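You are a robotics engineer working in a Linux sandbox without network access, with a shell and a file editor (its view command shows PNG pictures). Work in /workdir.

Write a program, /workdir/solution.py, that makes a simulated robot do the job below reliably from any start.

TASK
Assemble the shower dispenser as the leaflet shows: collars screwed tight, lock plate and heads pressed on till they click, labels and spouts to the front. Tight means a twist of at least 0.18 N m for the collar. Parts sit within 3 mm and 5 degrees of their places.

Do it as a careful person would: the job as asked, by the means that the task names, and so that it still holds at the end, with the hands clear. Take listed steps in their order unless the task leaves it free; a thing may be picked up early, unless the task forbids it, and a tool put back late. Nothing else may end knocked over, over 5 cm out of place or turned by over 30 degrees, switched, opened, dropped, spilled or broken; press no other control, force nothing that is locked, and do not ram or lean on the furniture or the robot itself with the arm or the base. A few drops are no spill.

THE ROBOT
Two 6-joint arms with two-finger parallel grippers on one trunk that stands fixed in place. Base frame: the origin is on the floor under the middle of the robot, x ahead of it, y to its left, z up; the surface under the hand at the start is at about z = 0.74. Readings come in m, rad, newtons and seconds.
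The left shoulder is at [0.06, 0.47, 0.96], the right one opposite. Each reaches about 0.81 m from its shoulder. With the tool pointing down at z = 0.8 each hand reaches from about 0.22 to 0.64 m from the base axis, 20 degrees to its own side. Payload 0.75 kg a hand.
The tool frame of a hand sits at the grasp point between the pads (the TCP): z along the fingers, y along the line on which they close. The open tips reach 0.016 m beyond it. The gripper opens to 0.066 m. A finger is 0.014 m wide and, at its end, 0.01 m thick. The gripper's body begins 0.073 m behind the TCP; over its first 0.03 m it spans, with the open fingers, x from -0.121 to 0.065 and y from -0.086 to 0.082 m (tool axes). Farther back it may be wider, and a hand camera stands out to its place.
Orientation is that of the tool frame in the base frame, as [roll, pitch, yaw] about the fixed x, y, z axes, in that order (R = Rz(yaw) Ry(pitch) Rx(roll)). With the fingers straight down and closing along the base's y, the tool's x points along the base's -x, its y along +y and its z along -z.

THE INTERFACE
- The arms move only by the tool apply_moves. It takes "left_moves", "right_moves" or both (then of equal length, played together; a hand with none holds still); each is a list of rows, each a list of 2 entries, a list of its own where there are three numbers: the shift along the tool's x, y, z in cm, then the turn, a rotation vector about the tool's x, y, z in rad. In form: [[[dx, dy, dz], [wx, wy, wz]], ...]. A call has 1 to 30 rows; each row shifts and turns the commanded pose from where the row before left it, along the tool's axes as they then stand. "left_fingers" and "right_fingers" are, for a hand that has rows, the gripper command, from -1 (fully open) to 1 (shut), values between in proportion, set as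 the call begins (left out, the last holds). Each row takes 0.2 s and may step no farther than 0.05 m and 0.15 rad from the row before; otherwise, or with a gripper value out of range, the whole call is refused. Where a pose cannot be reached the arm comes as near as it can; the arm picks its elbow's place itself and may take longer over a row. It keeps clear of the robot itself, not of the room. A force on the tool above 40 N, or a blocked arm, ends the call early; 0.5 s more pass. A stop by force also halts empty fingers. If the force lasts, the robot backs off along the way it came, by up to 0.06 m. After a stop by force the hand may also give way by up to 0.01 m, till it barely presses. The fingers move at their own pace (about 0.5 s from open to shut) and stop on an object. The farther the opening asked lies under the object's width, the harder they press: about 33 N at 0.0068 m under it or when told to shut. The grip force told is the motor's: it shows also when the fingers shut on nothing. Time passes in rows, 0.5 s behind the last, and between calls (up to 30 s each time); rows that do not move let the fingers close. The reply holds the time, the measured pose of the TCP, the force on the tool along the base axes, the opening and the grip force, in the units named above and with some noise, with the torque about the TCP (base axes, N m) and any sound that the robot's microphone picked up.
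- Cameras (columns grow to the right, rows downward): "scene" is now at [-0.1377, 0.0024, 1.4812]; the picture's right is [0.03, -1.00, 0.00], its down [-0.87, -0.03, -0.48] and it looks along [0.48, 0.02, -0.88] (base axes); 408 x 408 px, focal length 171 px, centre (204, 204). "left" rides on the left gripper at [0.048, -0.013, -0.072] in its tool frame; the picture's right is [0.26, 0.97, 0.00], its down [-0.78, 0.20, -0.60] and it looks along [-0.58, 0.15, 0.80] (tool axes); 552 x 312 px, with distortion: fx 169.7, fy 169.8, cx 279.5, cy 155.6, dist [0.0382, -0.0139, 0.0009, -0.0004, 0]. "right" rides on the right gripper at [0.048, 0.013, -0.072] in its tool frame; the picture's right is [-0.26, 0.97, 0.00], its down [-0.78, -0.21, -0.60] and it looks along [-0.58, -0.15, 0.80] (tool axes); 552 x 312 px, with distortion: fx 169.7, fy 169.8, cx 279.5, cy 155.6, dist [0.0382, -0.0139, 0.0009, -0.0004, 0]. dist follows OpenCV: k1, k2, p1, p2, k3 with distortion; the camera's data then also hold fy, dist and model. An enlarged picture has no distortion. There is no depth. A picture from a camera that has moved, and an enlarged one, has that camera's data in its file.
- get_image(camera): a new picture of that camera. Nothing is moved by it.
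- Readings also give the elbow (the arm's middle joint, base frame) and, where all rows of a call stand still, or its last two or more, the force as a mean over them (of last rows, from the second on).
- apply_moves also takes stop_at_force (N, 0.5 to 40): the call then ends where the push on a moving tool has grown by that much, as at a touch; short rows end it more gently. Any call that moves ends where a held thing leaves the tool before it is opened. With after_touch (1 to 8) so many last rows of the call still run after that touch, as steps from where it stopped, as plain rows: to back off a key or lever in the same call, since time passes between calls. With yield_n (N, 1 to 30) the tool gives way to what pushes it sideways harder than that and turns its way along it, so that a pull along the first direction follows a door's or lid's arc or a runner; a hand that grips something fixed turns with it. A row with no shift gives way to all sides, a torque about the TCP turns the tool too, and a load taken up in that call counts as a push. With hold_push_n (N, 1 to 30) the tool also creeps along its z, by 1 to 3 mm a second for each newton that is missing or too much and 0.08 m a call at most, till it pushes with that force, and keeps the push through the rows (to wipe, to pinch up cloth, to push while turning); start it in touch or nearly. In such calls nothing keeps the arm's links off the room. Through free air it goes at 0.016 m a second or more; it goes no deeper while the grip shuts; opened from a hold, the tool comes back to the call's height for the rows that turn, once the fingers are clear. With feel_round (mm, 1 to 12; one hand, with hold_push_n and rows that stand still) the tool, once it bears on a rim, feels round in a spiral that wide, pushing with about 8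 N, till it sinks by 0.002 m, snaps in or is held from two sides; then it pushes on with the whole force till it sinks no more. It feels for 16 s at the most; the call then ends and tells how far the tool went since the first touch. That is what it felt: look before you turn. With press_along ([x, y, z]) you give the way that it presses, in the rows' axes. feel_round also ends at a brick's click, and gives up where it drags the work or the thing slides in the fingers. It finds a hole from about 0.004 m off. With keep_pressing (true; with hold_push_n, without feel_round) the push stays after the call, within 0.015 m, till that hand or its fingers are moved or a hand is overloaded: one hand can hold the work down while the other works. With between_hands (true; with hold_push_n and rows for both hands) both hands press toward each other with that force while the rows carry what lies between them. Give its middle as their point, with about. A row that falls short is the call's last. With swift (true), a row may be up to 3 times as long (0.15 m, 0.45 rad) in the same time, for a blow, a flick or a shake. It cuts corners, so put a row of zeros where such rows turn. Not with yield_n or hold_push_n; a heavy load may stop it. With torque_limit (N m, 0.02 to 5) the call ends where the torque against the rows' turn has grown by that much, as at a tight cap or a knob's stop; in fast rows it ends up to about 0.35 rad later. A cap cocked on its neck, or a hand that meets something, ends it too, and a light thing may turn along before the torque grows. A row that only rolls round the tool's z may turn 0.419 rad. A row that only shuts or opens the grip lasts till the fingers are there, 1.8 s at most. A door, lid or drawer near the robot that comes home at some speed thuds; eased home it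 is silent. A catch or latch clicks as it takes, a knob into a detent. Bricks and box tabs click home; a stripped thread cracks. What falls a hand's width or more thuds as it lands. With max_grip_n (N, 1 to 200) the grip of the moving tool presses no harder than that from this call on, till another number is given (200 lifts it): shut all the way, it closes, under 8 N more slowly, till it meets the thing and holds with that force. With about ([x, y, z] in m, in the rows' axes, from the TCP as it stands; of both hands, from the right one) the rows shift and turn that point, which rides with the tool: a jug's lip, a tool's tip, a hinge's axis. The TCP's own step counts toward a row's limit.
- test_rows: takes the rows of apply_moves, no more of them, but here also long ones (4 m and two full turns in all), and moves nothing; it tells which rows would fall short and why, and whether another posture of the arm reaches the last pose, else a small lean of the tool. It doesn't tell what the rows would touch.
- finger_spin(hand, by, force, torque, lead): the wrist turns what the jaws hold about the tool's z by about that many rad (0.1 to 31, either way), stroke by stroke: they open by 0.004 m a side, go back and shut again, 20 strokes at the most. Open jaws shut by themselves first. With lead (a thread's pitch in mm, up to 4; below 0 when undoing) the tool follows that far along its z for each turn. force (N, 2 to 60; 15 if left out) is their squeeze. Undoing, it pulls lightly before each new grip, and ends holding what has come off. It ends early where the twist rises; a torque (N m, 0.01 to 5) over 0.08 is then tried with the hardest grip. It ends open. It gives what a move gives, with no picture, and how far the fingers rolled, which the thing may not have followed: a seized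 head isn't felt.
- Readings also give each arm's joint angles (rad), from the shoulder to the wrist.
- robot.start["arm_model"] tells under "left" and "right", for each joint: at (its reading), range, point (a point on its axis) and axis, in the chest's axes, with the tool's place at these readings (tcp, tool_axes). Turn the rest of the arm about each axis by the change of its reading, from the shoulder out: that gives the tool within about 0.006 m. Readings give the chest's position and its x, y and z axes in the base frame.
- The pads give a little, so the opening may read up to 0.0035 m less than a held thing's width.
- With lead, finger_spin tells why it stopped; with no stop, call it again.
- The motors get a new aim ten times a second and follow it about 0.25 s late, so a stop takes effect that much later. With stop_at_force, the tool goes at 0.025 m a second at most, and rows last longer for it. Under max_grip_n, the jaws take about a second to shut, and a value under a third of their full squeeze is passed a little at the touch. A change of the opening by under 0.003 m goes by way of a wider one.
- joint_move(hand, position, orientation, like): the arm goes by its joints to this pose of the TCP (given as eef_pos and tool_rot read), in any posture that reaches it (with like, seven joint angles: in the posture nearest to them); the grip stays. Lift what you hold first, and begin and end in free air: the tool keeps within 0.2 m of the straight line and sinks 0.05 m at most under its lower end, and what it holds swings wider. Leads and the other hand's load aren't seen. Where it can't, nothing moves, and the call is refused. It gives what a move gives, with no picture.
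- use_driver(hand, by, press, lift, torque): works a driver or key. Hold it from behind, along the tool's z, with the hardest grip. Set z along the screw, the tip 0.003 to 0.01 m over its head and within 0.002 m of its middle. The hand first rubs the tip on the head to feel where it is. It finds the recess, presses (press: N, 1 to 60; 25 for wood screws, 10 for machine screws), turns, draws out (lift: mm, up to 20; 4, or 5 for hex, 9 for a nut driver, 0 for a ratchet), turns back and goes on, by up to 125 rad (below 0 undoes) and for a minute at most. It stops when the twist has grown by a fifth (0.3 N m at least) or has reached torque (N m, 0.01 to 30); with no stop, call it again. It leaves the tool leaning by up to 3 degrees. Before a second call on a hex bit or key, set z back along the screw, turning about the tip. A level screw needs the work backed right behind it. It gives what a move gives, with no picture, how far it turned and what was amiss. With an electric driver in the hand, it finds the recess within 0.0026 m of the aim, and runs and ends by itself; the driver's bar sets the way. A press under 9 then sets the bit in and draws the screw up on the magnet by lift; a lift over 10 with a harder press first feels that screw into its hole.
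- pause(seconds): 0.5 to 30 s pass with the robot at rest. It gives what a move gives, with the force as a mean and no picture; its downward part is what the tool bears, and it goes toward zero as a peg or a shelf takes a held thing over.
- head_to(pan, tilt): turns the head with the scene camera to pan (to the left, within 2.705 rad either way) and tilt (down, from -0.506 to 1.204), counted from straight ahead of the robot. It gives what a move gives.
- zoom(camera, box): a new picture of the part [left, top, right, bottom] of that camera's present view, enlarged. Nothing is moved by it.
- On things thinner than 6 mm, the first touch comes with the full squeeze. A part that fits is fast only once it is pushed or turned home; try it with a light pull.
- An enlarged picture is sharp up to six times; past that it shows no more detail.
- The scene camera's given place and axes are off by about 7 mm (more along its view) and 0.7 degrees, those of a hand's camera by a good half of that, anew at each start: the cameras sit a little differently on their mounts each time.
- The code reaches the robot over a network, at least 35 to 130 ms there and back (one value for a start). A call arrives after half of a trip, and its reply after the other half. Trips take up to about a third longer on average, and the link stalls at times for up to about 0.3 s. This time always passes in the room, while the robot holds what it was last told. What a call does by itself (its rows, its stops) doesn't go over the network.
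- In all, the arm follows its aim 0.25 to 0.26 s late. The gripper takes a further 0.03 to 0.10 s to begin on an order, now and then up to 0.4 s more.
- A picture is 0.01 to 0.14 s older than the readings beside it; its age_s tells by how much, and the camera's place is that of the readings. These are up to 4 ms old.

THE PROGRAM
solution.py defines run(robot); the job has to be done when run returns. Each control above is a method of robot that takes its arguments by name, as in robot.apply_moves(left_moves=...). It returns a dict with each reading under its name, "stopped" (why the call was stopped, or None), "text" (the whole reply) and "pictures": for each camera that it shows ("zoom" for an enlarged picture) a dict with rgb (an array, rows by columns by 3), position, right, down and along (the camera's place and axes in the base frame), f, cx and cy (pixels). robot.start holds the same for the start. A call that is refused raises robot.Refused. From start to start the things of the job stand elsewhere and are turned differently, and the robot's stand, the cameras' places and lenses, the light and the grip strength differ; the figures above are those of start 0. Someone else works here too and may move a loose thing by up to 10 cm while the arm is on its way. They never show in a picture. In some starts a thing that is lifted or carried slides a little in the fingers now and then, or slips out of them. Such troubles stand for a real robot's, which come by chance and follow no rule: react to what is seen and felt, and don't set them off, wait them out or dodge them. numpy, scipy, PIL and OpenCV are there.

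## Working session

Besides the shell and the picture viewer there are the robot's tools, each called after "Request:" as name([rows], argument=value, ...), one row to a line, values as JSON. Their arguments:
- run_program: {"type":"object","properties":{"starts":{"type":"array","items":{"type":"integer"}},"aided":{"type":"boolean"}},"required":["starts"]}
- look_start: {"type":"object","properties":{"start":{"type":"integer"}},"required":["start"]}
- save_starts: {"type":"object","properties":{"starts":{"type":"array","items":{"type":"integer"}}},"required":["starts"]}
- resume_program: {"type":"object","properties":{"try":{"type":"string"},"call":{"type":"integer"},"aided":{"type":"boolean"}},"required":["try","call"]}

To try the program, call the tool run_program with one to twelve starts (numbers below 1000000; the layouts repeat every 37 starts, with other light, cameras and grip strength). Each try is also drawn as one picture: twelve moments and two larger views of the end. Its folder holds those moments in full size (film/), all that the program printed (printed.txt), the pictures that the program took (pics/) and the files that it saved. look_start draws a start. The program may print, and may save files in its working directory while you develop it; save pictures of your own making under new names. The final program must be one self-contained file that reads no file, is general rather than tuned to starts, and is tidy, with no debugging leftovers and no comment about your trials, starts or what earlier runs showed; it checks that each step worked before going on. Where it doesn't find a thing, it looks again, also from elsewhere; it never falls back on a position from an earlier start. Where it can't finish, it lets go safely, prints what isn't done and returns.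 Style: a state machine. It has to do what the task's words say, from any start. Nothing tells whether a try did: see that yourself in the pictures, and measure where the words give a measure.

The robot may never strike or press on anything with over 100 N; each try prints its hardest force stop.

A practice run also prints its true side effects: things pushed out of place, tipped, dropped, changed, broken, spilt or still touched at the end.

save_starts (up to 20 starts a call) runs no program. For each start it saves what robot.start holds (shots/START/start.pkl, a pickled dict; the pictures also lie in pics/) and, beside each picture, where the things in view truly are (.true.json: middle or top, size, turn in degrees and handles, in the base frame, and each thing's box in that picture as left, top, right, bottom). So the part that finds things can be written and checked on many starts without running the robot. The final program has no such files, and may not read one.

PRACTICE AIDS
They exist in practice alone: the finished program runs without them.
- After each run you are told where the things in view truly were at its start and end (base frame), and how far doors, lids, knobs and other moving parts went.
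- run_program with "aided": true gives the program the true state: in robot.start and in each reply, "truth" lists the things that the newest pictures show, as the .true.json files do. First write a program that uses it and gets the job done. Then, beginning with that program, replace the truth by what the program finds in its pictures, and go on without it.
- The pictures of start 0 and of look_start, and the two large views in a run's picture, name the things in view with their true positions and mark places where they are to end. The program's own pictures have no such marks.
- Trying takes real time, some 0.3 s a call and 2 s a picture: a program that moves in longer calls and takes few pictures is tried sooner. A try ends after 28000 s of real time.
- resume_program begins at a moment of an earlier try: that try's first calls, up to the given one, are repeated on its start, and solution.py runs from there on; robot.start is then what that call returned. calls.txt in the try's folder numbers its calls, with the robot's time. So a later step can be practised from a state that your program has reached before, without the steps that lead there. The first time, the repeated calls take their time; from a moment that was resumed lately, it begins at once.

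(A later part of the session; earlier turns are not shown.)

```bash
cd /workdir && cat src/g_world.py
```

```text
# ---------------------------------------------------------------- what is known of the table, kept up by looking

GOOD, FAIR = 0.55, 0.42
MAT_POINTS = np.array([(x, y, 0) for x in range(-70, 211, 14) for y in range(-370, 371, 14)]) * MM
LABEL_POINTS = np.array([(-25, y, z) for y in (-12, -4, 4, 12) for z in (42, 51, 64, 73)]) * MM
CORNERS = np.array(list(product((-1, 1), repeat=3)))
SLID, JOLTED, SHOVED = spread(4, 0.5, 4, 1.5, 8, 1.5), spread(3, 3, 2, 3, 3, 5), spread(12, 12, 0.05, 0.05, 0.05, 5)
PLAIN_POINTS = np.array([(-25, y, z) for y in (-12, -4, 4, 12) for z in (12, 19, 26, 86)]) * MM


class Seat:
    """A place for a part, at a point (mm) of the bracket or of the part in the seat under it. The way in is straight
    down, with a halt to look and aim at each of the stations: a height over the seat, and the level of the part
    that has to be centred there. A part that is yet to be fastened rests higher by so much."""

    def __init__(self, bracket, name, kind, under, point, stations, rest=0):
        self.bracket, self.name, self.kind, self.under = bracket, name, kind, under
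        self.point, self.stations, self.rest = vec(*point) * MM, np.array(stations) * MM, rest * MM
        self.part, self.done = None, False

    @property
    def on(self):
        return self.under.part if self.under else self.bracket

    @property
    def pose(self):
        return frame(p=carry(self.on.pose, self.point)) @ spin(Z, heading(self.bracket.pose))

    def takes(self, thing):
        """Whether the seat is ready and meant for a part."""
        return not self.part and self.on and thing.kind is self.kind and (self.kind is not BOTTLE or thing.name == self.name)

    def fill(self, thing):
        thing.attach(self.on)
        self.part, thing.seat = thing, self

    def middle(self):
        """The pose of the seat's part, on what is under it, in the middle of its play."""
        return frame(p=self.point) @ spin(Z, heading(self.part.local))

    def confirm(self):
        part, gain = self.part, PLAY @ np.linalg.inv(PLAY + 4 * self.part.doubt)
        part.local, part.doubt = nudged(self.middle(), gain @ offset(self.middle(), part.local)), PLAY / 2
        self.done = True

    def empty(self):
        self.part.attach(None)
        self.part.seat, self.part.fast = None, False
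        self.part, self.done = None, False

    def misfit(self, thing):
        """How far a part is beside the seat, how far above it, and by how much it is turned."""
        away = offset(self.pose, thing.pose if thing.kind is BOTTLE else aligned(thing.kind, thing.pose, self.pose))
        return length(away[:2]), away[2], length(away[3:])

    def holds(self, thing):
        aside, above, askew = self.misfit(thing)
        return aside < 3.5 * MM and above < self.rest + 4.5 * MM and askew < 8 * DEG


def leaflet_steps(bracket):
    """The seats, step by step."""
    bottles = [Seat(bracket, colour + ' bottle', BOTTLE, None, (0, y, FLOOR), [(48, 0), (30, 0)]) for colour, y in POCKETS.items()]
    pumps = [Seat(bracket, 'pump in the ' + under.name, PUMP, under, (0, 0, NECK_TOP), [(104, -88), (32, -26)]) for under in bottles]
    collars = [Seat(bracket, 'collar on the ' + under.name, COLLAR, under, (0, 0, 96), [(50, 16), (21, 16)], 8) for under in bottles]
    plate = Seat(bracket, 'lock plate', PLATE, None, (0, 0, POST_TOP), [(58, 0), (24, 0)], 3)
    heads = [Seat(bracket, 'head on the ' + under.name, HEAD, under, (0, 0, 20), [(42, 0), (17, 0)], 4) for under in pumps]
    return [bottles, pumps, collars, [plate], heads]


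class World:
    def __init__(self, robot):
        self.robot = robot
        self.arms = [Arm(robot, 'left'), Arm(robot, 'right')]
        self.scene_camera = Body()
        self.board, self.bracket = Body(board_shape()), Body(bracket_shape())
        self.bracket.doubt = spread(0.5, 0.5, 0.01, 0.01, 0.01, 0.2)
        self.shelf, self.leaflet = Body(shelf_shape()), Body(leaflet_shape())
        self.things = ([Thing(BOTTLE, colour) for colour in POCKETS] + [Thing(PLATE, 'black')]
                       + [Thing(kind, colour) for kind, colour in ((PUMP, 'white'), (COLLAR, 'white'), (HEAD, 'black'))
                          for _ in POCKETS])
        self.steps = leaflet_steps(self.bracket)
        self.seats = sum(self.steps, [])
        self.mats, self.phantoms = {}, []

    def bodies(self, but=None):
        return [self.board, self.bracket, self.shelf, self.leaflet] + [t for t in self.things if t.found and t is not but]

    def seat_under(self, thing):
        """The free seat in which a loose part seems to be, if any."""
        return next((seat for seat in self.seats if seat.takes(thing) and seat.holds(thing)), None)

    def borne_out(self, body, views, blockers):
        """Whether the views, if they show enough of it, agree with the place of a body and all that rides on it."""
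        share, count = support(views, [other for other in blockers if other.rides(body)], blockers)
        return share > 0.35 or count < 50

    def picture(self, name, camera, whole=None, points=None):
        """A camera's whole picture, or the part of it around some points, enlarged."""
        if whole is None:
            return View(self.robot.get_image(camera=name)['pictures'][name], camera)
        uv = np.clip(whole.project(points), 0, whole.size)
        size = whole.size * np.clip(((uv.max(0) - uv.min(0)) / whole.size).max(), 1 / 6, 0.6)
        corner = np.clip((uv.max(0) + uv.min(0) - size) / 2, 0, whole.size - size)
        box = [int(v) for v in np.round(np.r_[corner, corner + size])]
        return View(self.robot.zoom(camera=name, box=box)['pictures']['zoom'], camera)

    def weigh_light(self, name, views, blockers):
        points = MAT_POINTS[views[0].sees(MAT_POINTS, blockers)]
        if len(points) > 25:
            self.mats[name] = np.median(sample(views[0].smooth, views[0].project(points)), 0)
        for view in views:
            view.mat = self.mats.get(name, self.mats['scene'])

    # ------------------------------------------------------------ through the scene camera

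    def find_board(self):
        """Sets the board's frame: where the scene camera and the arms stand in it."""
        fixed, camera = [self.board, self.bracket], self.scene_camera
        whole = self.picture('scene', camera)
        camera.local = whole.told
        view = self.picture('scene', camera, whole, np.array([(0.15, -0.5, 0.75), (0.15, 0.55, 0.75), (0.8, 0, 0.75)]))
        x, y = np.mgrid[0.15:0.6:0.006, -0.25:0.3:0.006].reshape(2, -1)
        _, board = max((scan(view, fixed, shift(x, y, 0.75) @ spin(Z, yaw * DEG), 2.0)
                        for yaw in (0, -4, 4, -8, 8)), key=lambda result: result[0])
        camera.local = inv(board) @ whole.told
        seek([view], fixed, fixed, camera, spread(8, 8, 8, 0.7, 0.7, 1.2))
        fit([view], fixed, fixed, {camera: (camera.local, spread(10, 10, 10, 1, 1, 1))})
        base = frame(p=camera.local[:3, 3]) @ spin(Z, heading(camera.local @ inv(whole.told))) @ frame(p=-whole.told[:3, 3])
        self.shelf.local = base
        self.leaflet.local = shift(0.42, 0, TABLE_Z * MM)
        for arm in self.arms:
            arm.mount = base @ arm.shoulder
            arm.locate(arm.told)
        fit([view], [self.shelf], [], {self.shelf: (base, spread(8, 1, 1, 0.1, 0.1, 0.7))}, (5, 5, 4, 2, 1))
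        return self.borne_out(self.board, [view], fixed + [self.shelf])

    def find_bracket(self, views):
        """Seeks the bracket, with what is on it, within a hand's breadth or two of where it was."""
        bracket, blockers = self.bracket, self.bodies()
        group, start = [body for body in blockers if body.rides(bracket)], bracket.local
        if not self.borne_out(bracket, views, blockers):
            view, = self.scene_views([(-130, -250, 150, 250, 120)])
            x, y = np.mgrid[-0.13:0.13:0.004, -0.13:0.13:0.004].reshape(2, -1)
            _, bracket.local = max((scan(view, group, shift(x, y) @ start @ spin(Z, yaw * DEG), 1.5)
                                    for yaw in range(-45, 46, 3)), key=lambda result: result[0])
        relocate(bracket, views, blockers, SHOVED / 9)
        fit(views, group, blockers, {bracket: (bracket.local, SHOVED / 25)})
        bracket.doubt = SHOVED / 100
        if not self.borne_out(bracket, views, blockers):
            bracket.local = start
            raise Trouble('the bracket is not to be seen')

    def find_leaflet(self):
        view, = self.scene_views([(280, -380, 520, 380, 280)])
        x, y = np.mgrid[0.3:0.56:0.005, -0.3:0.3:0.005].reshape(2, -1)
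        _, pose = max((scan(view, [self.leaflet], shift(x, y, TABLE_Z * MM) @ spin(Z, yaw * DEG), 2.0)
                       for yaw in range(-24, 25, 3)), key=lambda result: result[0])
        self.leaflet.local = pose
        fit([view], [self.leaflet], [], {self.leaflet: (pose, spread(4, 4, 0.2, 0.05, 0.05, 2))})

    def scene_views(self, patches):
        """The whole picture and an enlarged one for each patch (x0, y0, x1, y1, height in mm)."""
        camera = self.scene_camera
        whole = self.picture('scene', camera)
        views = [self.picture('scene', camera, whole, MM * np.array([(x, y, z) for x in (x0, x1) for y in (y0, y1) for z in (0, top)]))
                 for x0, y0, x1, y1, top in patches]
        fit(views, [self.board, self.bracket], self.bodies(), {camera: (camera.local, spread(3, 3, 3, 0.3, 0.3, 0.3))})
        self.weigh_light('scene', [whole] + views, self.bodies())
        return views

    def survey(self):
        """Finds everything that is not yet in its place. Tells whether the board is still where it was."""
        views = self.scene_views([(x0, y0, x0 + 240, y0 + 290, 70) for x0 in (-110, 120) for y0 in (-420, -140, 140)])
        if not self.borne_out(self.board, views, self.bodies()):
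            return False
        self.find_bracket(views)
        loose = [t for t in self.things if t.parent is None]
        for thing in loose:
            if thing.found and credit(thing, views, self.bodies()) < 0.6 * min(thing.credit, GOOD):
                thing.found = thing.sure = False
        for thing in loose:
            if not thing.found:
                self.find(thing, views, thing.centre, 0.16)
                if thing.credit < GOOD:
                    self.find(thing, views, vec(0.15, 0, 0), 0.65, (thing.credit, thing.local))
                thing.sure = thing.credit > 0.7 and lean(thing.pose) < 3 * DEG
        self.read_labels(views)
        return True

    # ------------------------------------------------------------ through either camera

    def find(self, thing, views, near, within, rival=None):
        """Seeks a part afresh: on its holders, in its seats and lying loose. A rival pose has to be beaten.
        What the scene camera takes for a part where a closer look has shown none counts for less."""
        kind, fingers = thing.kind, [f for arm in self.arms if views[0].camera is arm.camera for f in arm.fingers]
        blockers, results = self.bodies(but=thing) + fingers, [rival] if rival else []
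        for home in kind.homes + [shift(z=seat.rest) @ seat.pose for seat in self.seats if seat.takes(thing)]:
            if length(home[:3, 3] - near) < within + 0.1 and not any(
                    t.kind is kind and length(t.pose[:3, 3] - home[:3, 3]) < 10 * MM for t in self.things if t in blockers):
                merit, pose = on_holder(thing, views, blockers, home)
                results.append((merit + 0.05 if merit > FAIR else 0.5 * merit, pose))
        if rival or max((merit for merit, _ in results), default=0) < 0.7:
            results += hunt(thing, views, blockers, near, within)
        for phantom in self.phantoms if not fingers else ():
            results = [(merit, pose) for merit, pose in results if merit > GOOD or length(kind.centre(pose) - phantom) > 30 * MM]
        thing.credit, pose = max(results, key=lambda result: result[0], default=(0, thing.local))
        thing.found, thing.doubt = thing.credit > 0.25, spread(2, 2, 2, 2, 2, 2)
        if thing.found:
            pose = aligned(kind, pose, thing.local)
            thing.faces *= apart(kind, pose, thing.local) < 8 * MM
            thing.local = pose

    def read_labels(self, views, more=()):
        """Counts for each side of each bottle what speaks for the label being on it."""
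        blockers = self.bodies() + list(more)
        for bottle, view, k in product([t for t in self.things if t.kind is BOTTLE and t.found and t.sure], views, range(4)):
            face = bottle.pose @ spin(Z, k * np.pi / 2)
            sight = view.camera.pose[:3, 3] - carry(face, LABEL_POINTS.mean(0))
            facing = unit(sight) @ -face[:3, 0]
            if facing < 0.22 or facing * view.f[0] / length(sight) < 200:
                continue
            label, plain = (view.project(P[view.sees(P, blockers)]) for P in (carry(face, LABEL_POINTS), carry(face, PLAIN_POINTS)))
            if len(label) >= 5:
                colour = sample(tint(view, bottle.colour), label)
                if np.median(colour) > 0.6:
                    bottle.faces[k] -= 1
                elif colour.max() < 0.05 and np.sum(sample(tint(view, bottle.colour), plain) > 0.7) > max(2, 0.7 * len(plain)):
                    bottle.faces[k] += 1

    # ------------------------------------------------------------ through a hand's camera

    def calibrate(self, arm):
        """Finds how the camera sits on the hand, from where it sees the open fingers."""
        whole = self.picture(arm.side, arm.camera)
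        arm.camera.local = nominal = inv(arm.told) @ whole.told
        points = carry(arm.tool.pose, np.array([(0, -48, 5), (0, 48, 5)]) * MM)
        views = [whole, self.picture(arm.side, arm.camera, whole, points)]
        fingers = [Body(finger.shape, finger.local, arm.tool) for finger in arm.fingers]
        covariance = spread(4, 4, 4, 0.25, 0.25, 0.25)
        seek(views[:1], fingers, fingers, arm.camera, covariance)
        seek(views[1:], fingers, fingers, arm.camera, covariance / 25)
        fit(views, fingers, fingers, {arm.camera: (nominal, covariance)})
        arm.calibrated = support(views[1:], fingers, fingers)[0] > 0.7
        return arm.calibrated

    def look(self, arm, focus=(), points=None):
        """Takes a whole and an enlarged picture, and fits the tool's pose and the parts in focus to them."""
        whole = self.picture(arm.side, arm.camera)
        arm.read_camera(whole.told)
        tool, bracket, blockers = arm.tool, self.bracket, self.bodies() + arm.fingers
        expected, doubt = tool.local, arm.drift.doubt(arm.q) + spread(0.7, 0.7, 0.7, 0.3, 0.3, 0.3)
        things = [t for t in self.things if t in focus or (t.found and t.sure and not t.held)]
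        for wider in (1, 6):
            tool.local = expected
            seek([whole], [self.board, bracket] + [t for t in things if t.sure and not t.held], blockers, tool, wider * doubt)
            if support([whole], [self.board, bracket], blockers)[0] > 0.4:
                break
        if points is None and focus:
            points = carry(focus[0].pose, focus[0].kind.hull)
        views = [whole]
        if points is not None:
            views.append(self.picture(arm.side, arm.camera, whole, (points[:, None] + 9 * MM * CORNERS).reshape(-1, 3)))
        self.weigh_light(arm.side, views, blockers)
        priors = {thing: thing.prior() for thing in things}
        priors[bracket] = bracket.local, bracket.doubt + spread(0.3, 0.3, 0.01, 0.01, 0.01, 0.15)
        priors[tool] = expected, 4 * doubt
        before = {body: body.local for body in things + [bracket]}
        doubts = fit(views, [self.board, bracket] + things, blockers, priors)
        suspects = {t: t.doubt + (SLID if t.held else JOLTED) for t in focus if not (t.seat and t.seat.done)}
        if not self.borne_out(bracket, [whole], blockers):
            suspects = {bracket: SHOVED}
        moved = {body: (body.local, wide) for body, wide in suspects.items() if relocate(body, views, blockers, wide)}
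        if moved:
            doubts = fit(views, [self.board, bracket] + things, blockers, {**priors, **moved})
        if not (self.borne_out(self.board, [whole], blockers) and self.borne_out(bracket, [whole], blockers)):
            tool.local = expected
            for body, local in before.items():
                body.local = local
            raise Trouble('the %s camera does not show the board and the bracket where they were' % arm.side)
        for body in before:
            body.doubt = doubts[body]
        arm.drift.learn(arm.q, offset(forward(arm.q)[0], inv(arm.mount) @ tool.local), doubts[tool])
        arm.locate(arm.told)
        for thing in focus:
            thing.credit = credit(thing, views[-1:], blockers)
        self.read_labels(views[-1:], arm.fingers)
        return views
```

```bash
cd /workdir && cat src/h_plan.py
```

```text
# ---------------------------------------------------------------- where there is room for a hand, and ways to get there


def hand_points():
    """Points on the gripper's skin (mm), each with the way it moves as the fingers open."""
    rows = []
    for z, side in product((16, 9, 1, -9, -21, -34, -53, -73), (-1, 1)):
        half, thick = (np.interp(z, (-75, -34, 16), sizes) for sizes in ((30, 16.7, 6.5), (50, 22, 8)))
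        rows += [(x, side * y, z, side) for x, y in ((-half, 1), (half, 1), (-half, thick), (0, thick), (half, thick))]
    bulk = [*product((-38, -13, 13, 38), np.linspace(-86, 86, 9), (-73,)),
            *product((-38, 38), np.linspace(-86, 86, 5), (-100, -125)), *product((0,), (-86, 86), (-100, -125)),
            *product((45, 65), (-30, 0, 30), (-65, -90)), *product((-62, -83, -104, -125), (-22, 22), (-92,)),
            *product((-125,), (-22, 22), (-120, -148, -175)), *(around(45, (-150, -185, -220, -245), 8) / MM)]
    table = np.array(rows + [(*point, 0) for point in bulk])
    return table[:, :3] * MM, table[:, 3]


HAND_POINTS, HAND_SIDES = hand_points()
NEVER = 1e3


def tightness(gaps, least, ample):
    """Nothing where the smallest gap is ample (mm), 1 where it is the least allowed, and beyond that NEVER."""
    lack = (ample - gaps.min(-1) / MM) / (ample - least)
    return np.where(lack > 1, NEVER, np.maximum(lack, 0) ** 2)


class Room:
    """The solids that stand in the way."""

    def __init__(self, bodies):
        self.solids = []
        for body in bodies:
            pose, pad = body.pose, 0 if getattr(body, 'sure', True) else 5 * MM
            for solid in body.shape.solids:
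                corners, normals = carry(pose, solid.corners), solid.planes[:, :3] @ pose[:3, :3].T
                if corners[:, 2].max() > 1 * MM:
                    planes = np.c_[normals, solid.planes[:, 3] - normals @ pose[:3, 3] - pad].astype(np.float32)
                    self.solids.append((corners.min(0), corners.max(0), planes))

    def gaps(self, P, most=35 * MM, dip=0.0):
        """How far each point is from the solids and from the ground, which counts as lower by the dip."""
        flat = np.ascontiguousarray(P.reshape(-1, 3).T, np.float32)
        gaps = np.minimum(flat[2] - ground(flat.T) + dip, most)
        for low, high, planes in self.solids:
            near = np.flatnonzero((flat[1] > low[1] - most) & (flat[1] < high[1] + most) & (flat[2] < high[2] + most))
            near = near[np.abs(flat[0, near] - (low[0] + high[0]) / 2) < (high[0] - low[0]) / 2 + most]
            gaps[near] = np.minimum(gaps[near], (planes[:, :3] @ flat[:, near] + planes[:, 3:]).max(0))
        return gaps.reshape(P.shape[:-1])

    def hand_gaps(self, arm, tools, q, widths):
        """The gaps at the fingers, and at the rest of the hand and the forearm."""
        finger = HAND_SIDES != 0
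        local = HAND_POINTS[finger] + np.multiply.outer(np.multiply.outer(widths, HAND_SIDES[finger] / 2), Y)
        elbow, wrist = np.moveaxis(carry(arm.mount, forward(q)[1][:, 2:4]), 1, 0)
        forearm = elbow[:, None] + np.linspace(0, 1, 7)[:, None] * (wrist - elbow)[:, None]
        return (self.gaps(carry(tools, local), dip=8 * MM),
                np.c_[self.gaps(carry(tools, HAND_POINTS[~finger])), self.gaps(forearm, 80 * MM) - 45 * MM])

    def strain(self, arm, tools, widths):
        """What speaks against each of many poses of the tool: its reach, its tilt and how close things are."""
        shape, tools = tools.shape[:-2], tools.reshape(-1, 4, 4)
        widths = np.broadcast_to(widths, shape).ravel()
        costs, tilt = np.full(len(tools), NEVER), np.pi - lean(tools)
        hopeful = np.flatnonzero((tilt < 100 * DEG) & (backward(inv(arm.mount) @ tools)[1] > -0.2))
        for chunk in np.array_split(hopeful, len(hopeful) // 3000 + 1):
            q, play = arm.posture(tools[chunk], 1)
            chunk, q, play = chunk[play > 0.1], q[play > 0.1], play[play > 0.1]
            fingers, bulk = self.hand_gaps(arm, tools[chunk], q, widths[chunk])
            costs[chunk] = (np.maximum((0.5 - play) / 0.35, 0) ** 2 + (tilt[chunk] / (55 * DEG)) ** 2
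                            + 1.5 * tightness(fingers, 1.5, 9) + 1.5 * tightness(bulk, 6, 28))
        return costs.reshape(shape)

    def route(self, arm, goal, load=None):
        """Postures that lead to a goal posture over all that is in the way, or None."""
        def raised(q, height, pull):
            pose = arm.pose(q)
            inward = unit((arm.mount[:3, 3] - pose[:3, 3]) * (1, 1, 0))
            q, play = arm.posture(frame(p=max(height - pose[2, 3], 0) * Z + pull * inward) @ pose, 1)
            return q if play > 0.02 else None

        def gaps_along(path):
            tools = arm.pose(path)
            parts = list(self.hand_gaps(arm, tools, path, np.full(len(path), arm.width)))
            if load is not None:
                parts.append(self.gaps(carry(tools @ load.local, load.kind.skin)))
            return np.min([part.min(1) for part in parts], 0)

        best, least = None, NEVER
        ends = gaps_along(np.array([arm.q, goal]))
        for height, pull in product((0, 0.12, 0.16, 0.2, 0.24, 0.29, 0.35, 0.42), (0, 0.04, 0.1)):
            vias = [raised(q, height, pull) for q in (arm.q, goal)]
            if any(via is None for via in vias):
                continue
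            knots, path = [arm.q, *vias, goal], []
            for a, b in zip(knots, knots[1:]):
                n = int(np.abs(b - a) @ vec(0.6, 0.6, 0.45, 0.2, 0.25, 0.12) / 0.015) + 1
                path.append(a + (b - a) * np.arange(1, n + 1)[:, None] / n)
            path = np.vstack(path)
            gaps, place = gaps_along(path), arm.pose(path)[:, :3, 3]
            aside = [length(place[:, :2] - place[k, :2]) + 0.1 * np.abs(place[:, 2] - place[k, 2]) for k in (0, -1)]
            aside[0] += 0.1 * np.abs(path - arm.q)[:, 3:].max(1)
            aside[1] += 0.1 * np.abs(path - goal)[:, 3:].max(1)
            wanted = np.minimum(np.minimum(ends[0] + 0.5 * aside[0], ends[1] + 0.5 * aside[1]), 30 * MM)
            cost = 0.02 * len(path) + 2 * pull + 400 * max(0, (wanted - gaps).max())
            if gaps.min() > min(*ends, 8 * MM) - 2 * MM and cost < least:
                best, least = path, cost
        return best


# ---------------------------------------------------------------- grasps, and moves from grasp to release


class Grasps:
    """The ways to hold a kind of part, and how far behind them the hand starts (mm). A part that looks the same
    after a turn has twins of each."""

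    def __init__(self, twins, back):
        self.twins, self.back = spin(Z, np.arange(twins) * 2 * np.pi / twins), back * MM
        self.taken, self.held = np.zeros((2, 0, 4, 4))
        self.widths, self.openings, self.costs = np.zeros((3, 0))

    def add(self, width, yaws, point, tilts, depth, cost, skews=((0, 0),), rights=False):
        """Pinches of a width (mm) for each turn about the part's z, at a point in the turned axes, for each tilt about
        the closing line; the point lies at a depth beyond the TCP. A skew turns the closing line about x and z, and
        the part either stays so or rights itself between the pads."""
        for yaw, tilt, (about_x, about_z) in product(yaws, tilts, skews):
            pinch, skew = spin(Z, yaw * DEG) @ shift(*vec(*point) * MM), vec(about_x, 0, about_z) * DEG
            tool = frame(DOWN) @ spin(Y, tilt * DEG) @ shift(z=-depth * MM)
            taken = pinch @ frame(turn(skew)) @ tool
            self.taken, self.held = np.vstack([self.taken, [taken]]), np.vstack([self.held, [pinch @ tool if rights else taken]])
            self.widths, self.costs = np.r_[self.widths, width * MM], np.r_[self.costs, cost + 5 * length(skew)]
        self.openings = np.minimum(self.widths + 17 * MM, OPEN)


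def fan(most, step):
    return np.arange(-most, most + 1, step)


def list_grasps():
    quarters = (0, 90, 180, 270)
    grasps = BOTTLE.grasps = Grasps(1, 60)
    grasps.add(50, quarters, (0, 0, 70), fan(90, 10), 0, 0)
    grasps.add(50, quarters, (0, 0, 48), fan(110, 10), 3, 0.5)
    grasps.add(23.8, range(0, 360, 45), (0, 0, 102), fan(60, 20), 7, 1.4)
    for side, level in product((-1, 1), (16, 36, 58, 78)):
        grasps.add(50, quarters, (14 * side, 0, level), side * np.arange(84, 133, 6), 8, 1.5, list(product(fan(12, 12), repeat=2)), True)
    grasps = PUMP.grasps = Grasps(24, 45)
    grasps.add(12, (0,), (0, 0, 13), fan(90, 10), 8, 0)
    grasps = COLLAR.grasps = Grasps(24, 45)
    grasps.add(32, (0,), (0, 0, 11), (0,), 8, 0)
    grasps.add(32, (0,), (0, 0, 11), fan(90, 10), 8, 0.4)
    grasps = PLATE.grasps = Grasps(2, 45)
    for place in (-96, -64, -32, 0, 32, 64, 96):
        grasps.add(46, (90,), (place, 0, 2.5), fan(50, 10), 10, abs(place) / 80)
        grasps.add(46, (90,), (place, 0, 2.5), fan(50, 5), 9, 1.5 + abs(place) / 80, ((-9, 0), (9, 0)))
    grasps = HEAD.grasps = Grasps(1, 45)
    grasps.add(24, (0, 180), (0, 0, 15), fan(70, 10), 7, 0)
    grasps.add(24, (-40, -20, 20, 40, 140, 160, 200, 220), (0, 0, 15), fan(40, 10), 7, 0.3)
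    for side in (-1, 1):
        grasps.add(52, (90 * side,), (0, 14 * side, 16), fan(90, 10), 8, 1.5)


list_grasps()


def ways_out(room, arm, tools, openings, back):
    """For poses of the tool, the best of three shifts that take the open fingers off a part, along the fingers or
    more upward, and its cost."""
    y, z = tools[:, :3, 1], tools[:, :3, 2]
    costs, shifts = np.full(len(tools), NEVER), -back * z
    for share in (0, 0.5, 1):
        k = np.flatnonzero(costs > 3)
        way = back * unit(share * unit(Z - y[k] * y[k, 2:]) - (1 - share) * z[k])
        cost = share + np.max([room.strain(arm, frame(p=part * way) @ tools[k], openings[k]) for part in (0.3, 0.6, 1)], 0)
        turned = backward(inv(arm.mount) @ frame(p=way) @ tools[k])[0] - backward(inv(arm.mount) @ tools[k])[0]
        better = (cost < costs[k]) & (np.abs(turned).max(-1, initial=0) < 1.0)
        costs[k[better]], shifts[k[better]] = cost[better], way[better]
    return costs, shifts


def holding(room, arm, kind, poses, rises, ways):
    """For each pose of a part and each of some ways (grasp, width, opening) to hold it: the cost of coming to it or
    leaving it, open-handed and, laden, through some heights above it; and the twin that makes it least."""
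    tools = poses[:, None, None] @ kind.grasps.twins[:, None] @ ways[0]
    widths, openings = (np.broadcast_to(way, tools.shape[:-2]) for way in ways[1:])
    costs = room.strain(arm, tools, openings)
    for rise in rises:
        live = costs < NEVER
        costs[live] = np.maximum(costs[live], room.strain(arm, shift(z=rise) @ tools[live], widths[live]))
    live = costs < NEVER
    costs[live] = np.maximum(costs[live], ways_out(room, arm, tools[live], openings[live], kind.grasps.back)[0])
    return costs.min(1), costs.argmin(1)


class Spot:
    """A place to set a part down on the way."""

    on, rest, stations = None, 3 * MM, np.array([(25, 0)]) * MM

    def __init__(self, pose):
        self.pose = pose


class Move:
    """One part taken by one arm with one grasp to its seat, or to a spot where it is taken afresh."""

    def __init__(self, cost, arm, thing, seat, grasp, taken, placed):
        grasps = thing.kind.grasps
        self.cost, self.arm, self.thing, self.seat = cost, arm, thing, seat
        self.grasp, self.turn = grasps.twins[taken] @ grasps.taken[grasp], grasps.twins[placed] @ inv(grasps.twins[taken])
        self.righting = inv(grasps.held[grasp]) @ grasps.taken[grasp]
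        self.width, self.opening = grasps.widths[grasp], grasps.openings[grasp]
        self.alike = length(offset(grasps.taken, grasps.taken[grasp]) * vec(20, 20, 20, 1, 1, 1)) < 0.4
        self.failures, self.outward = 0, Z

    def blame(self):
        """Makes this arm, and grasps like this one, less likely to be chosen for the part again."""
        self.failures += 1
        self.thing.mishaps[self.arm] = self.thing.mishaps.get(self.arm, 0) + 0.3 + 0.7 * self.alike

    def taking(self, short=0.0):
        """The tool's pose at the grip, or short of it by so much."""
        return frame(p=short * self.outward) @ self.thing.pose @ self.grasp

    def find_way_out(self, world, tool):
        room, back = Room(world.bodies(but=self.thing)), self.thing.kind.grasps.back
        self.outward = ways_out(room, self.arm, tool[None], vec(self.opening), back)[1][0] / back

    def placing(self, height):
        return shift(z=height) @ self.seat.pose @ self.turn @ inv(self.thing.local)


def rise_from(room, thing):
    """How far a part has to be lifted straight up to come free."""
    rises = np.arange(20, 111, 10) * MM
    free = room.gaps(carry(shift(z=rises) @ thing.pose, thing.kind.skin)).min(1) > 2 * MM
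    return rises[free.argmax()] + 10 * MM


def resting_places(world, room, kind, count):
    """Poses in which a part can be set down, at roomy spots of the board: by turns near to both arms and to one."""
    spots = np.array([(x, y, 0) for x in range(-60, 171, 10) for y in range(-340, 341, 10)]) * MM
    space = room.gaps(spots[:, None] + np.outer((5, 30, 60, 90), Z) * MM, 60 * MM + kind.radius / 2, 1.0).min(1)
    reaches = np.sort([length((spots - arm.mount[:3, 3])[:, :2]) for arm in world.arms], 0)
    space[(space < 30 * MM) | (spots[:, 0] < BOARD[0] * MM + min(kind.radius, 50 * MM) - 5 * MM)] = -1
    chosen = []
    for k in range(count):
        chosen.append(spots[(space - 0.4 * np.maximum(reaches[k % 2] - 0.48, 0)).argmax()])
        space[length(spots - chosen[-1]) < 50 * MM] = -1
    poses = frame(p=np.array(chosen))[:, None, None] @ spin(Z, np.arange(0, 360, 20) * DEG)[:, None] @ kind.stands
    poses = kind.grounded((poses @ shift(*-kind.middle)).reshape(-1, 4, 4))
    return poses[room.gaps(carry(poses, kind.skin), dip=1.0).min(1) > 12 * MM]


def spot_for(world, move):
    """The handiest spot for a part as it is held."""
    room, tool = Room(world.bodies(but=move.thing)), inv(move.thing.local)
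    poses = resting_places(world, room, move.thing.kind, 12)
    costs = sum(room.strain(move.arm, shift(z=height) @ poses @ tool, move.opening) for height in (Spot.rest, 25 * MM, 50 * MM))
    if costs.min(initial=NEVER) >= NEVER:
        raise Trouble('no spot to set the %s down' % move.thing.name)
    return Spot(poses[costs.argmin()])


class Options:
    """The moves that are open for one part: what it costs each arm to take it with each of the promising grasps."""

    def __init__(self, world, thing):
        self.world, self.thing, self.kind, self.room = world, thing, thing.kind, Room(world.bodies(but=thing))
        grasps = self.kind.grasps
        taking, twins = self.costs(thing.pose[None], [rise_from(self.room, thing)], (grasps.taken, grasps.widths, grasps.openings))
        taking += grasps.costs + [[thing.mishaps.get(arm, 0) + 0 * grasps.costs] for arm in world.arms]
        self.which = np.union1d(np.flatnonzero(grasps.costs < 1.45), np.argsort(taking.min((0, 1)))[:40])
        self.taking, self.twins = taking[..., self.which], twins[..., self.which]
        self.ways = grasps.held[self.which], grasps.widths[self.which], grasps.openings[self.which]

    def costs(self, poses, rises, ways):
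        """Costs and twins by arm, pose and grasp."""
        return map(np.array, zip(*[holding(self.room, arm, self.kind, poses, rises, ways) for arm in self.world.arms]))

    def landing(self, seat):
        return self.costs((shift(z=seat.rest) @ seat.pose)[None], [3 * MM, seat.stations[0, 0] - seat.rest], self.ways)

    def cheapest(self, costs, turns, seat_at):
        a, s, g = np.unravel_index(costs.argmin(), costs.shape)
        return Move(costs[a, s, g], self.world.arms[a], self.thing, seat_at(s), self.which[g], self.twins[a, 0, g], turns[a, s, g])

    def direct(self, seat):
        placing, turns = self.landing(seat)
        return self.cheapest(self.taking + placing + NEVER * (not self.thing.labelled()), turns, lambda _: seat)

    def staged(self, seat):
        """The first of the cheapest two or three moves that take the part to a seat by way of free spots."""
        stages = resting_places(self.world, self.room, self.kind, 6)
        if not len(stages) or self.taking.min() >= NEVER:
            return self.direct(seat)
        staying, turns = self.costs(shift(z=Spot.rest) @ stages, [30 * MM], self.ways)
        onward = next(self.landing(seat))
        for _ in range(2):
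            left = (staying + onward + self.kind.grasps.costs[self.which]).min((0, 2))[:, None] + 2.5
            onward = np.minimum(onward, (staying + left).min(1, keepdims=True))
        return self.cheapest(self.taking + staying + left, turns, lambda s: Spot(stages[s]))


def best_move(world, things, seats):
    """Shares the parts out to the seats so that all the moves are easy, and gives the easiest of them, or None."""
    options = {thing: Options(world, thing) for thing in things}
    moves = {(thing, seat): options[thing].direct(seat) for thing in things for seat in seats if seat.takes(thing)}
    shares = [list(zip(things, order)) for order in permutations(seats, len(things))]
    share = min((share for share in shares if all(pair in moves for pair in share)),
                key=lambda share: sum(min(moves[pair].cost, 7) for pair in share))
    choices = [moves[pair] for pair in share]
    for thing, seat in share:
        if min(move.cost for move in choices) > 5.5:
            choices.append(options[thing].staged(seat))
    move = min(choices, key=lambda move: move.cost)
    return move if move.cost < NEVER else None


def viewpoint(world, points, sides=(), shun=()):
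    """An arm and a pose of its tool from which its camera sees the points well: if given, from one of some sides,
    and not from near some places."""
    room, middle, options = Room(world.bodies()), points.mean(0), []
    blockers = [body for body in world.bodies() if body.shape.outside(carry(inv(body.pose), middle)) > 3 * MM]
    for arm in world.arms:
        n = 2000
        turns = spin(Z, RANDOM.uniform(-np.pi, np.pi, n)) @ frame(turn(RANDOM.normal(0, (0.12, 0.3, 0), (n, 3))) @ DOWN)
        tools = frame(p=middle) @ turns @ shift(RANDOM.uniform(0.03, 0.16, n), 0, -RANDOM.uniform(0.08, 0.22, n))
        eyes = (tools @ arm.camera.local)[:, :3, 3]
        sight = eyes - middle
        costs = room.strain(arm, tools, OPEN) + 4 * length(sight) + 0.2 * np.abs(arm.posture(tools, 1)[0] - arm.q).sum(1)
        costs += 0.8 * any(not other.parked for other in world.arms if other is not arm)
        if len(sides):
            costs += 10 * np.maximum(0.65 - (unit(sight) @ np.transpose(sides)).max(1), 0)
        for eye in shun:
            costs += 3 * np.exp(-(length(eyes - eye) / 0.08) ** 2)
        for k in np.argsort(costs)[:25]:
            if costs[k] < NEVER:
                hidden = np.mean(ranges(blockers, eyes[k], unit(points - eyes[k])) < length(points - eyes[k]))
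                fingers = room.hand_gaps(arm, tools[k][None], arm.posture(tools[k][None])[0], vec(OPEN))[0]
                options.append((costs[k] + 6 * hidden + tightness(fingers[0], 12, 30), arm, tools[k]))
    cost, arm, tool = min(options, key=lambda option: option[0], default=(NEVER, None, None))
    return (arm, tool) if cost < NEVER else (None, None)
```

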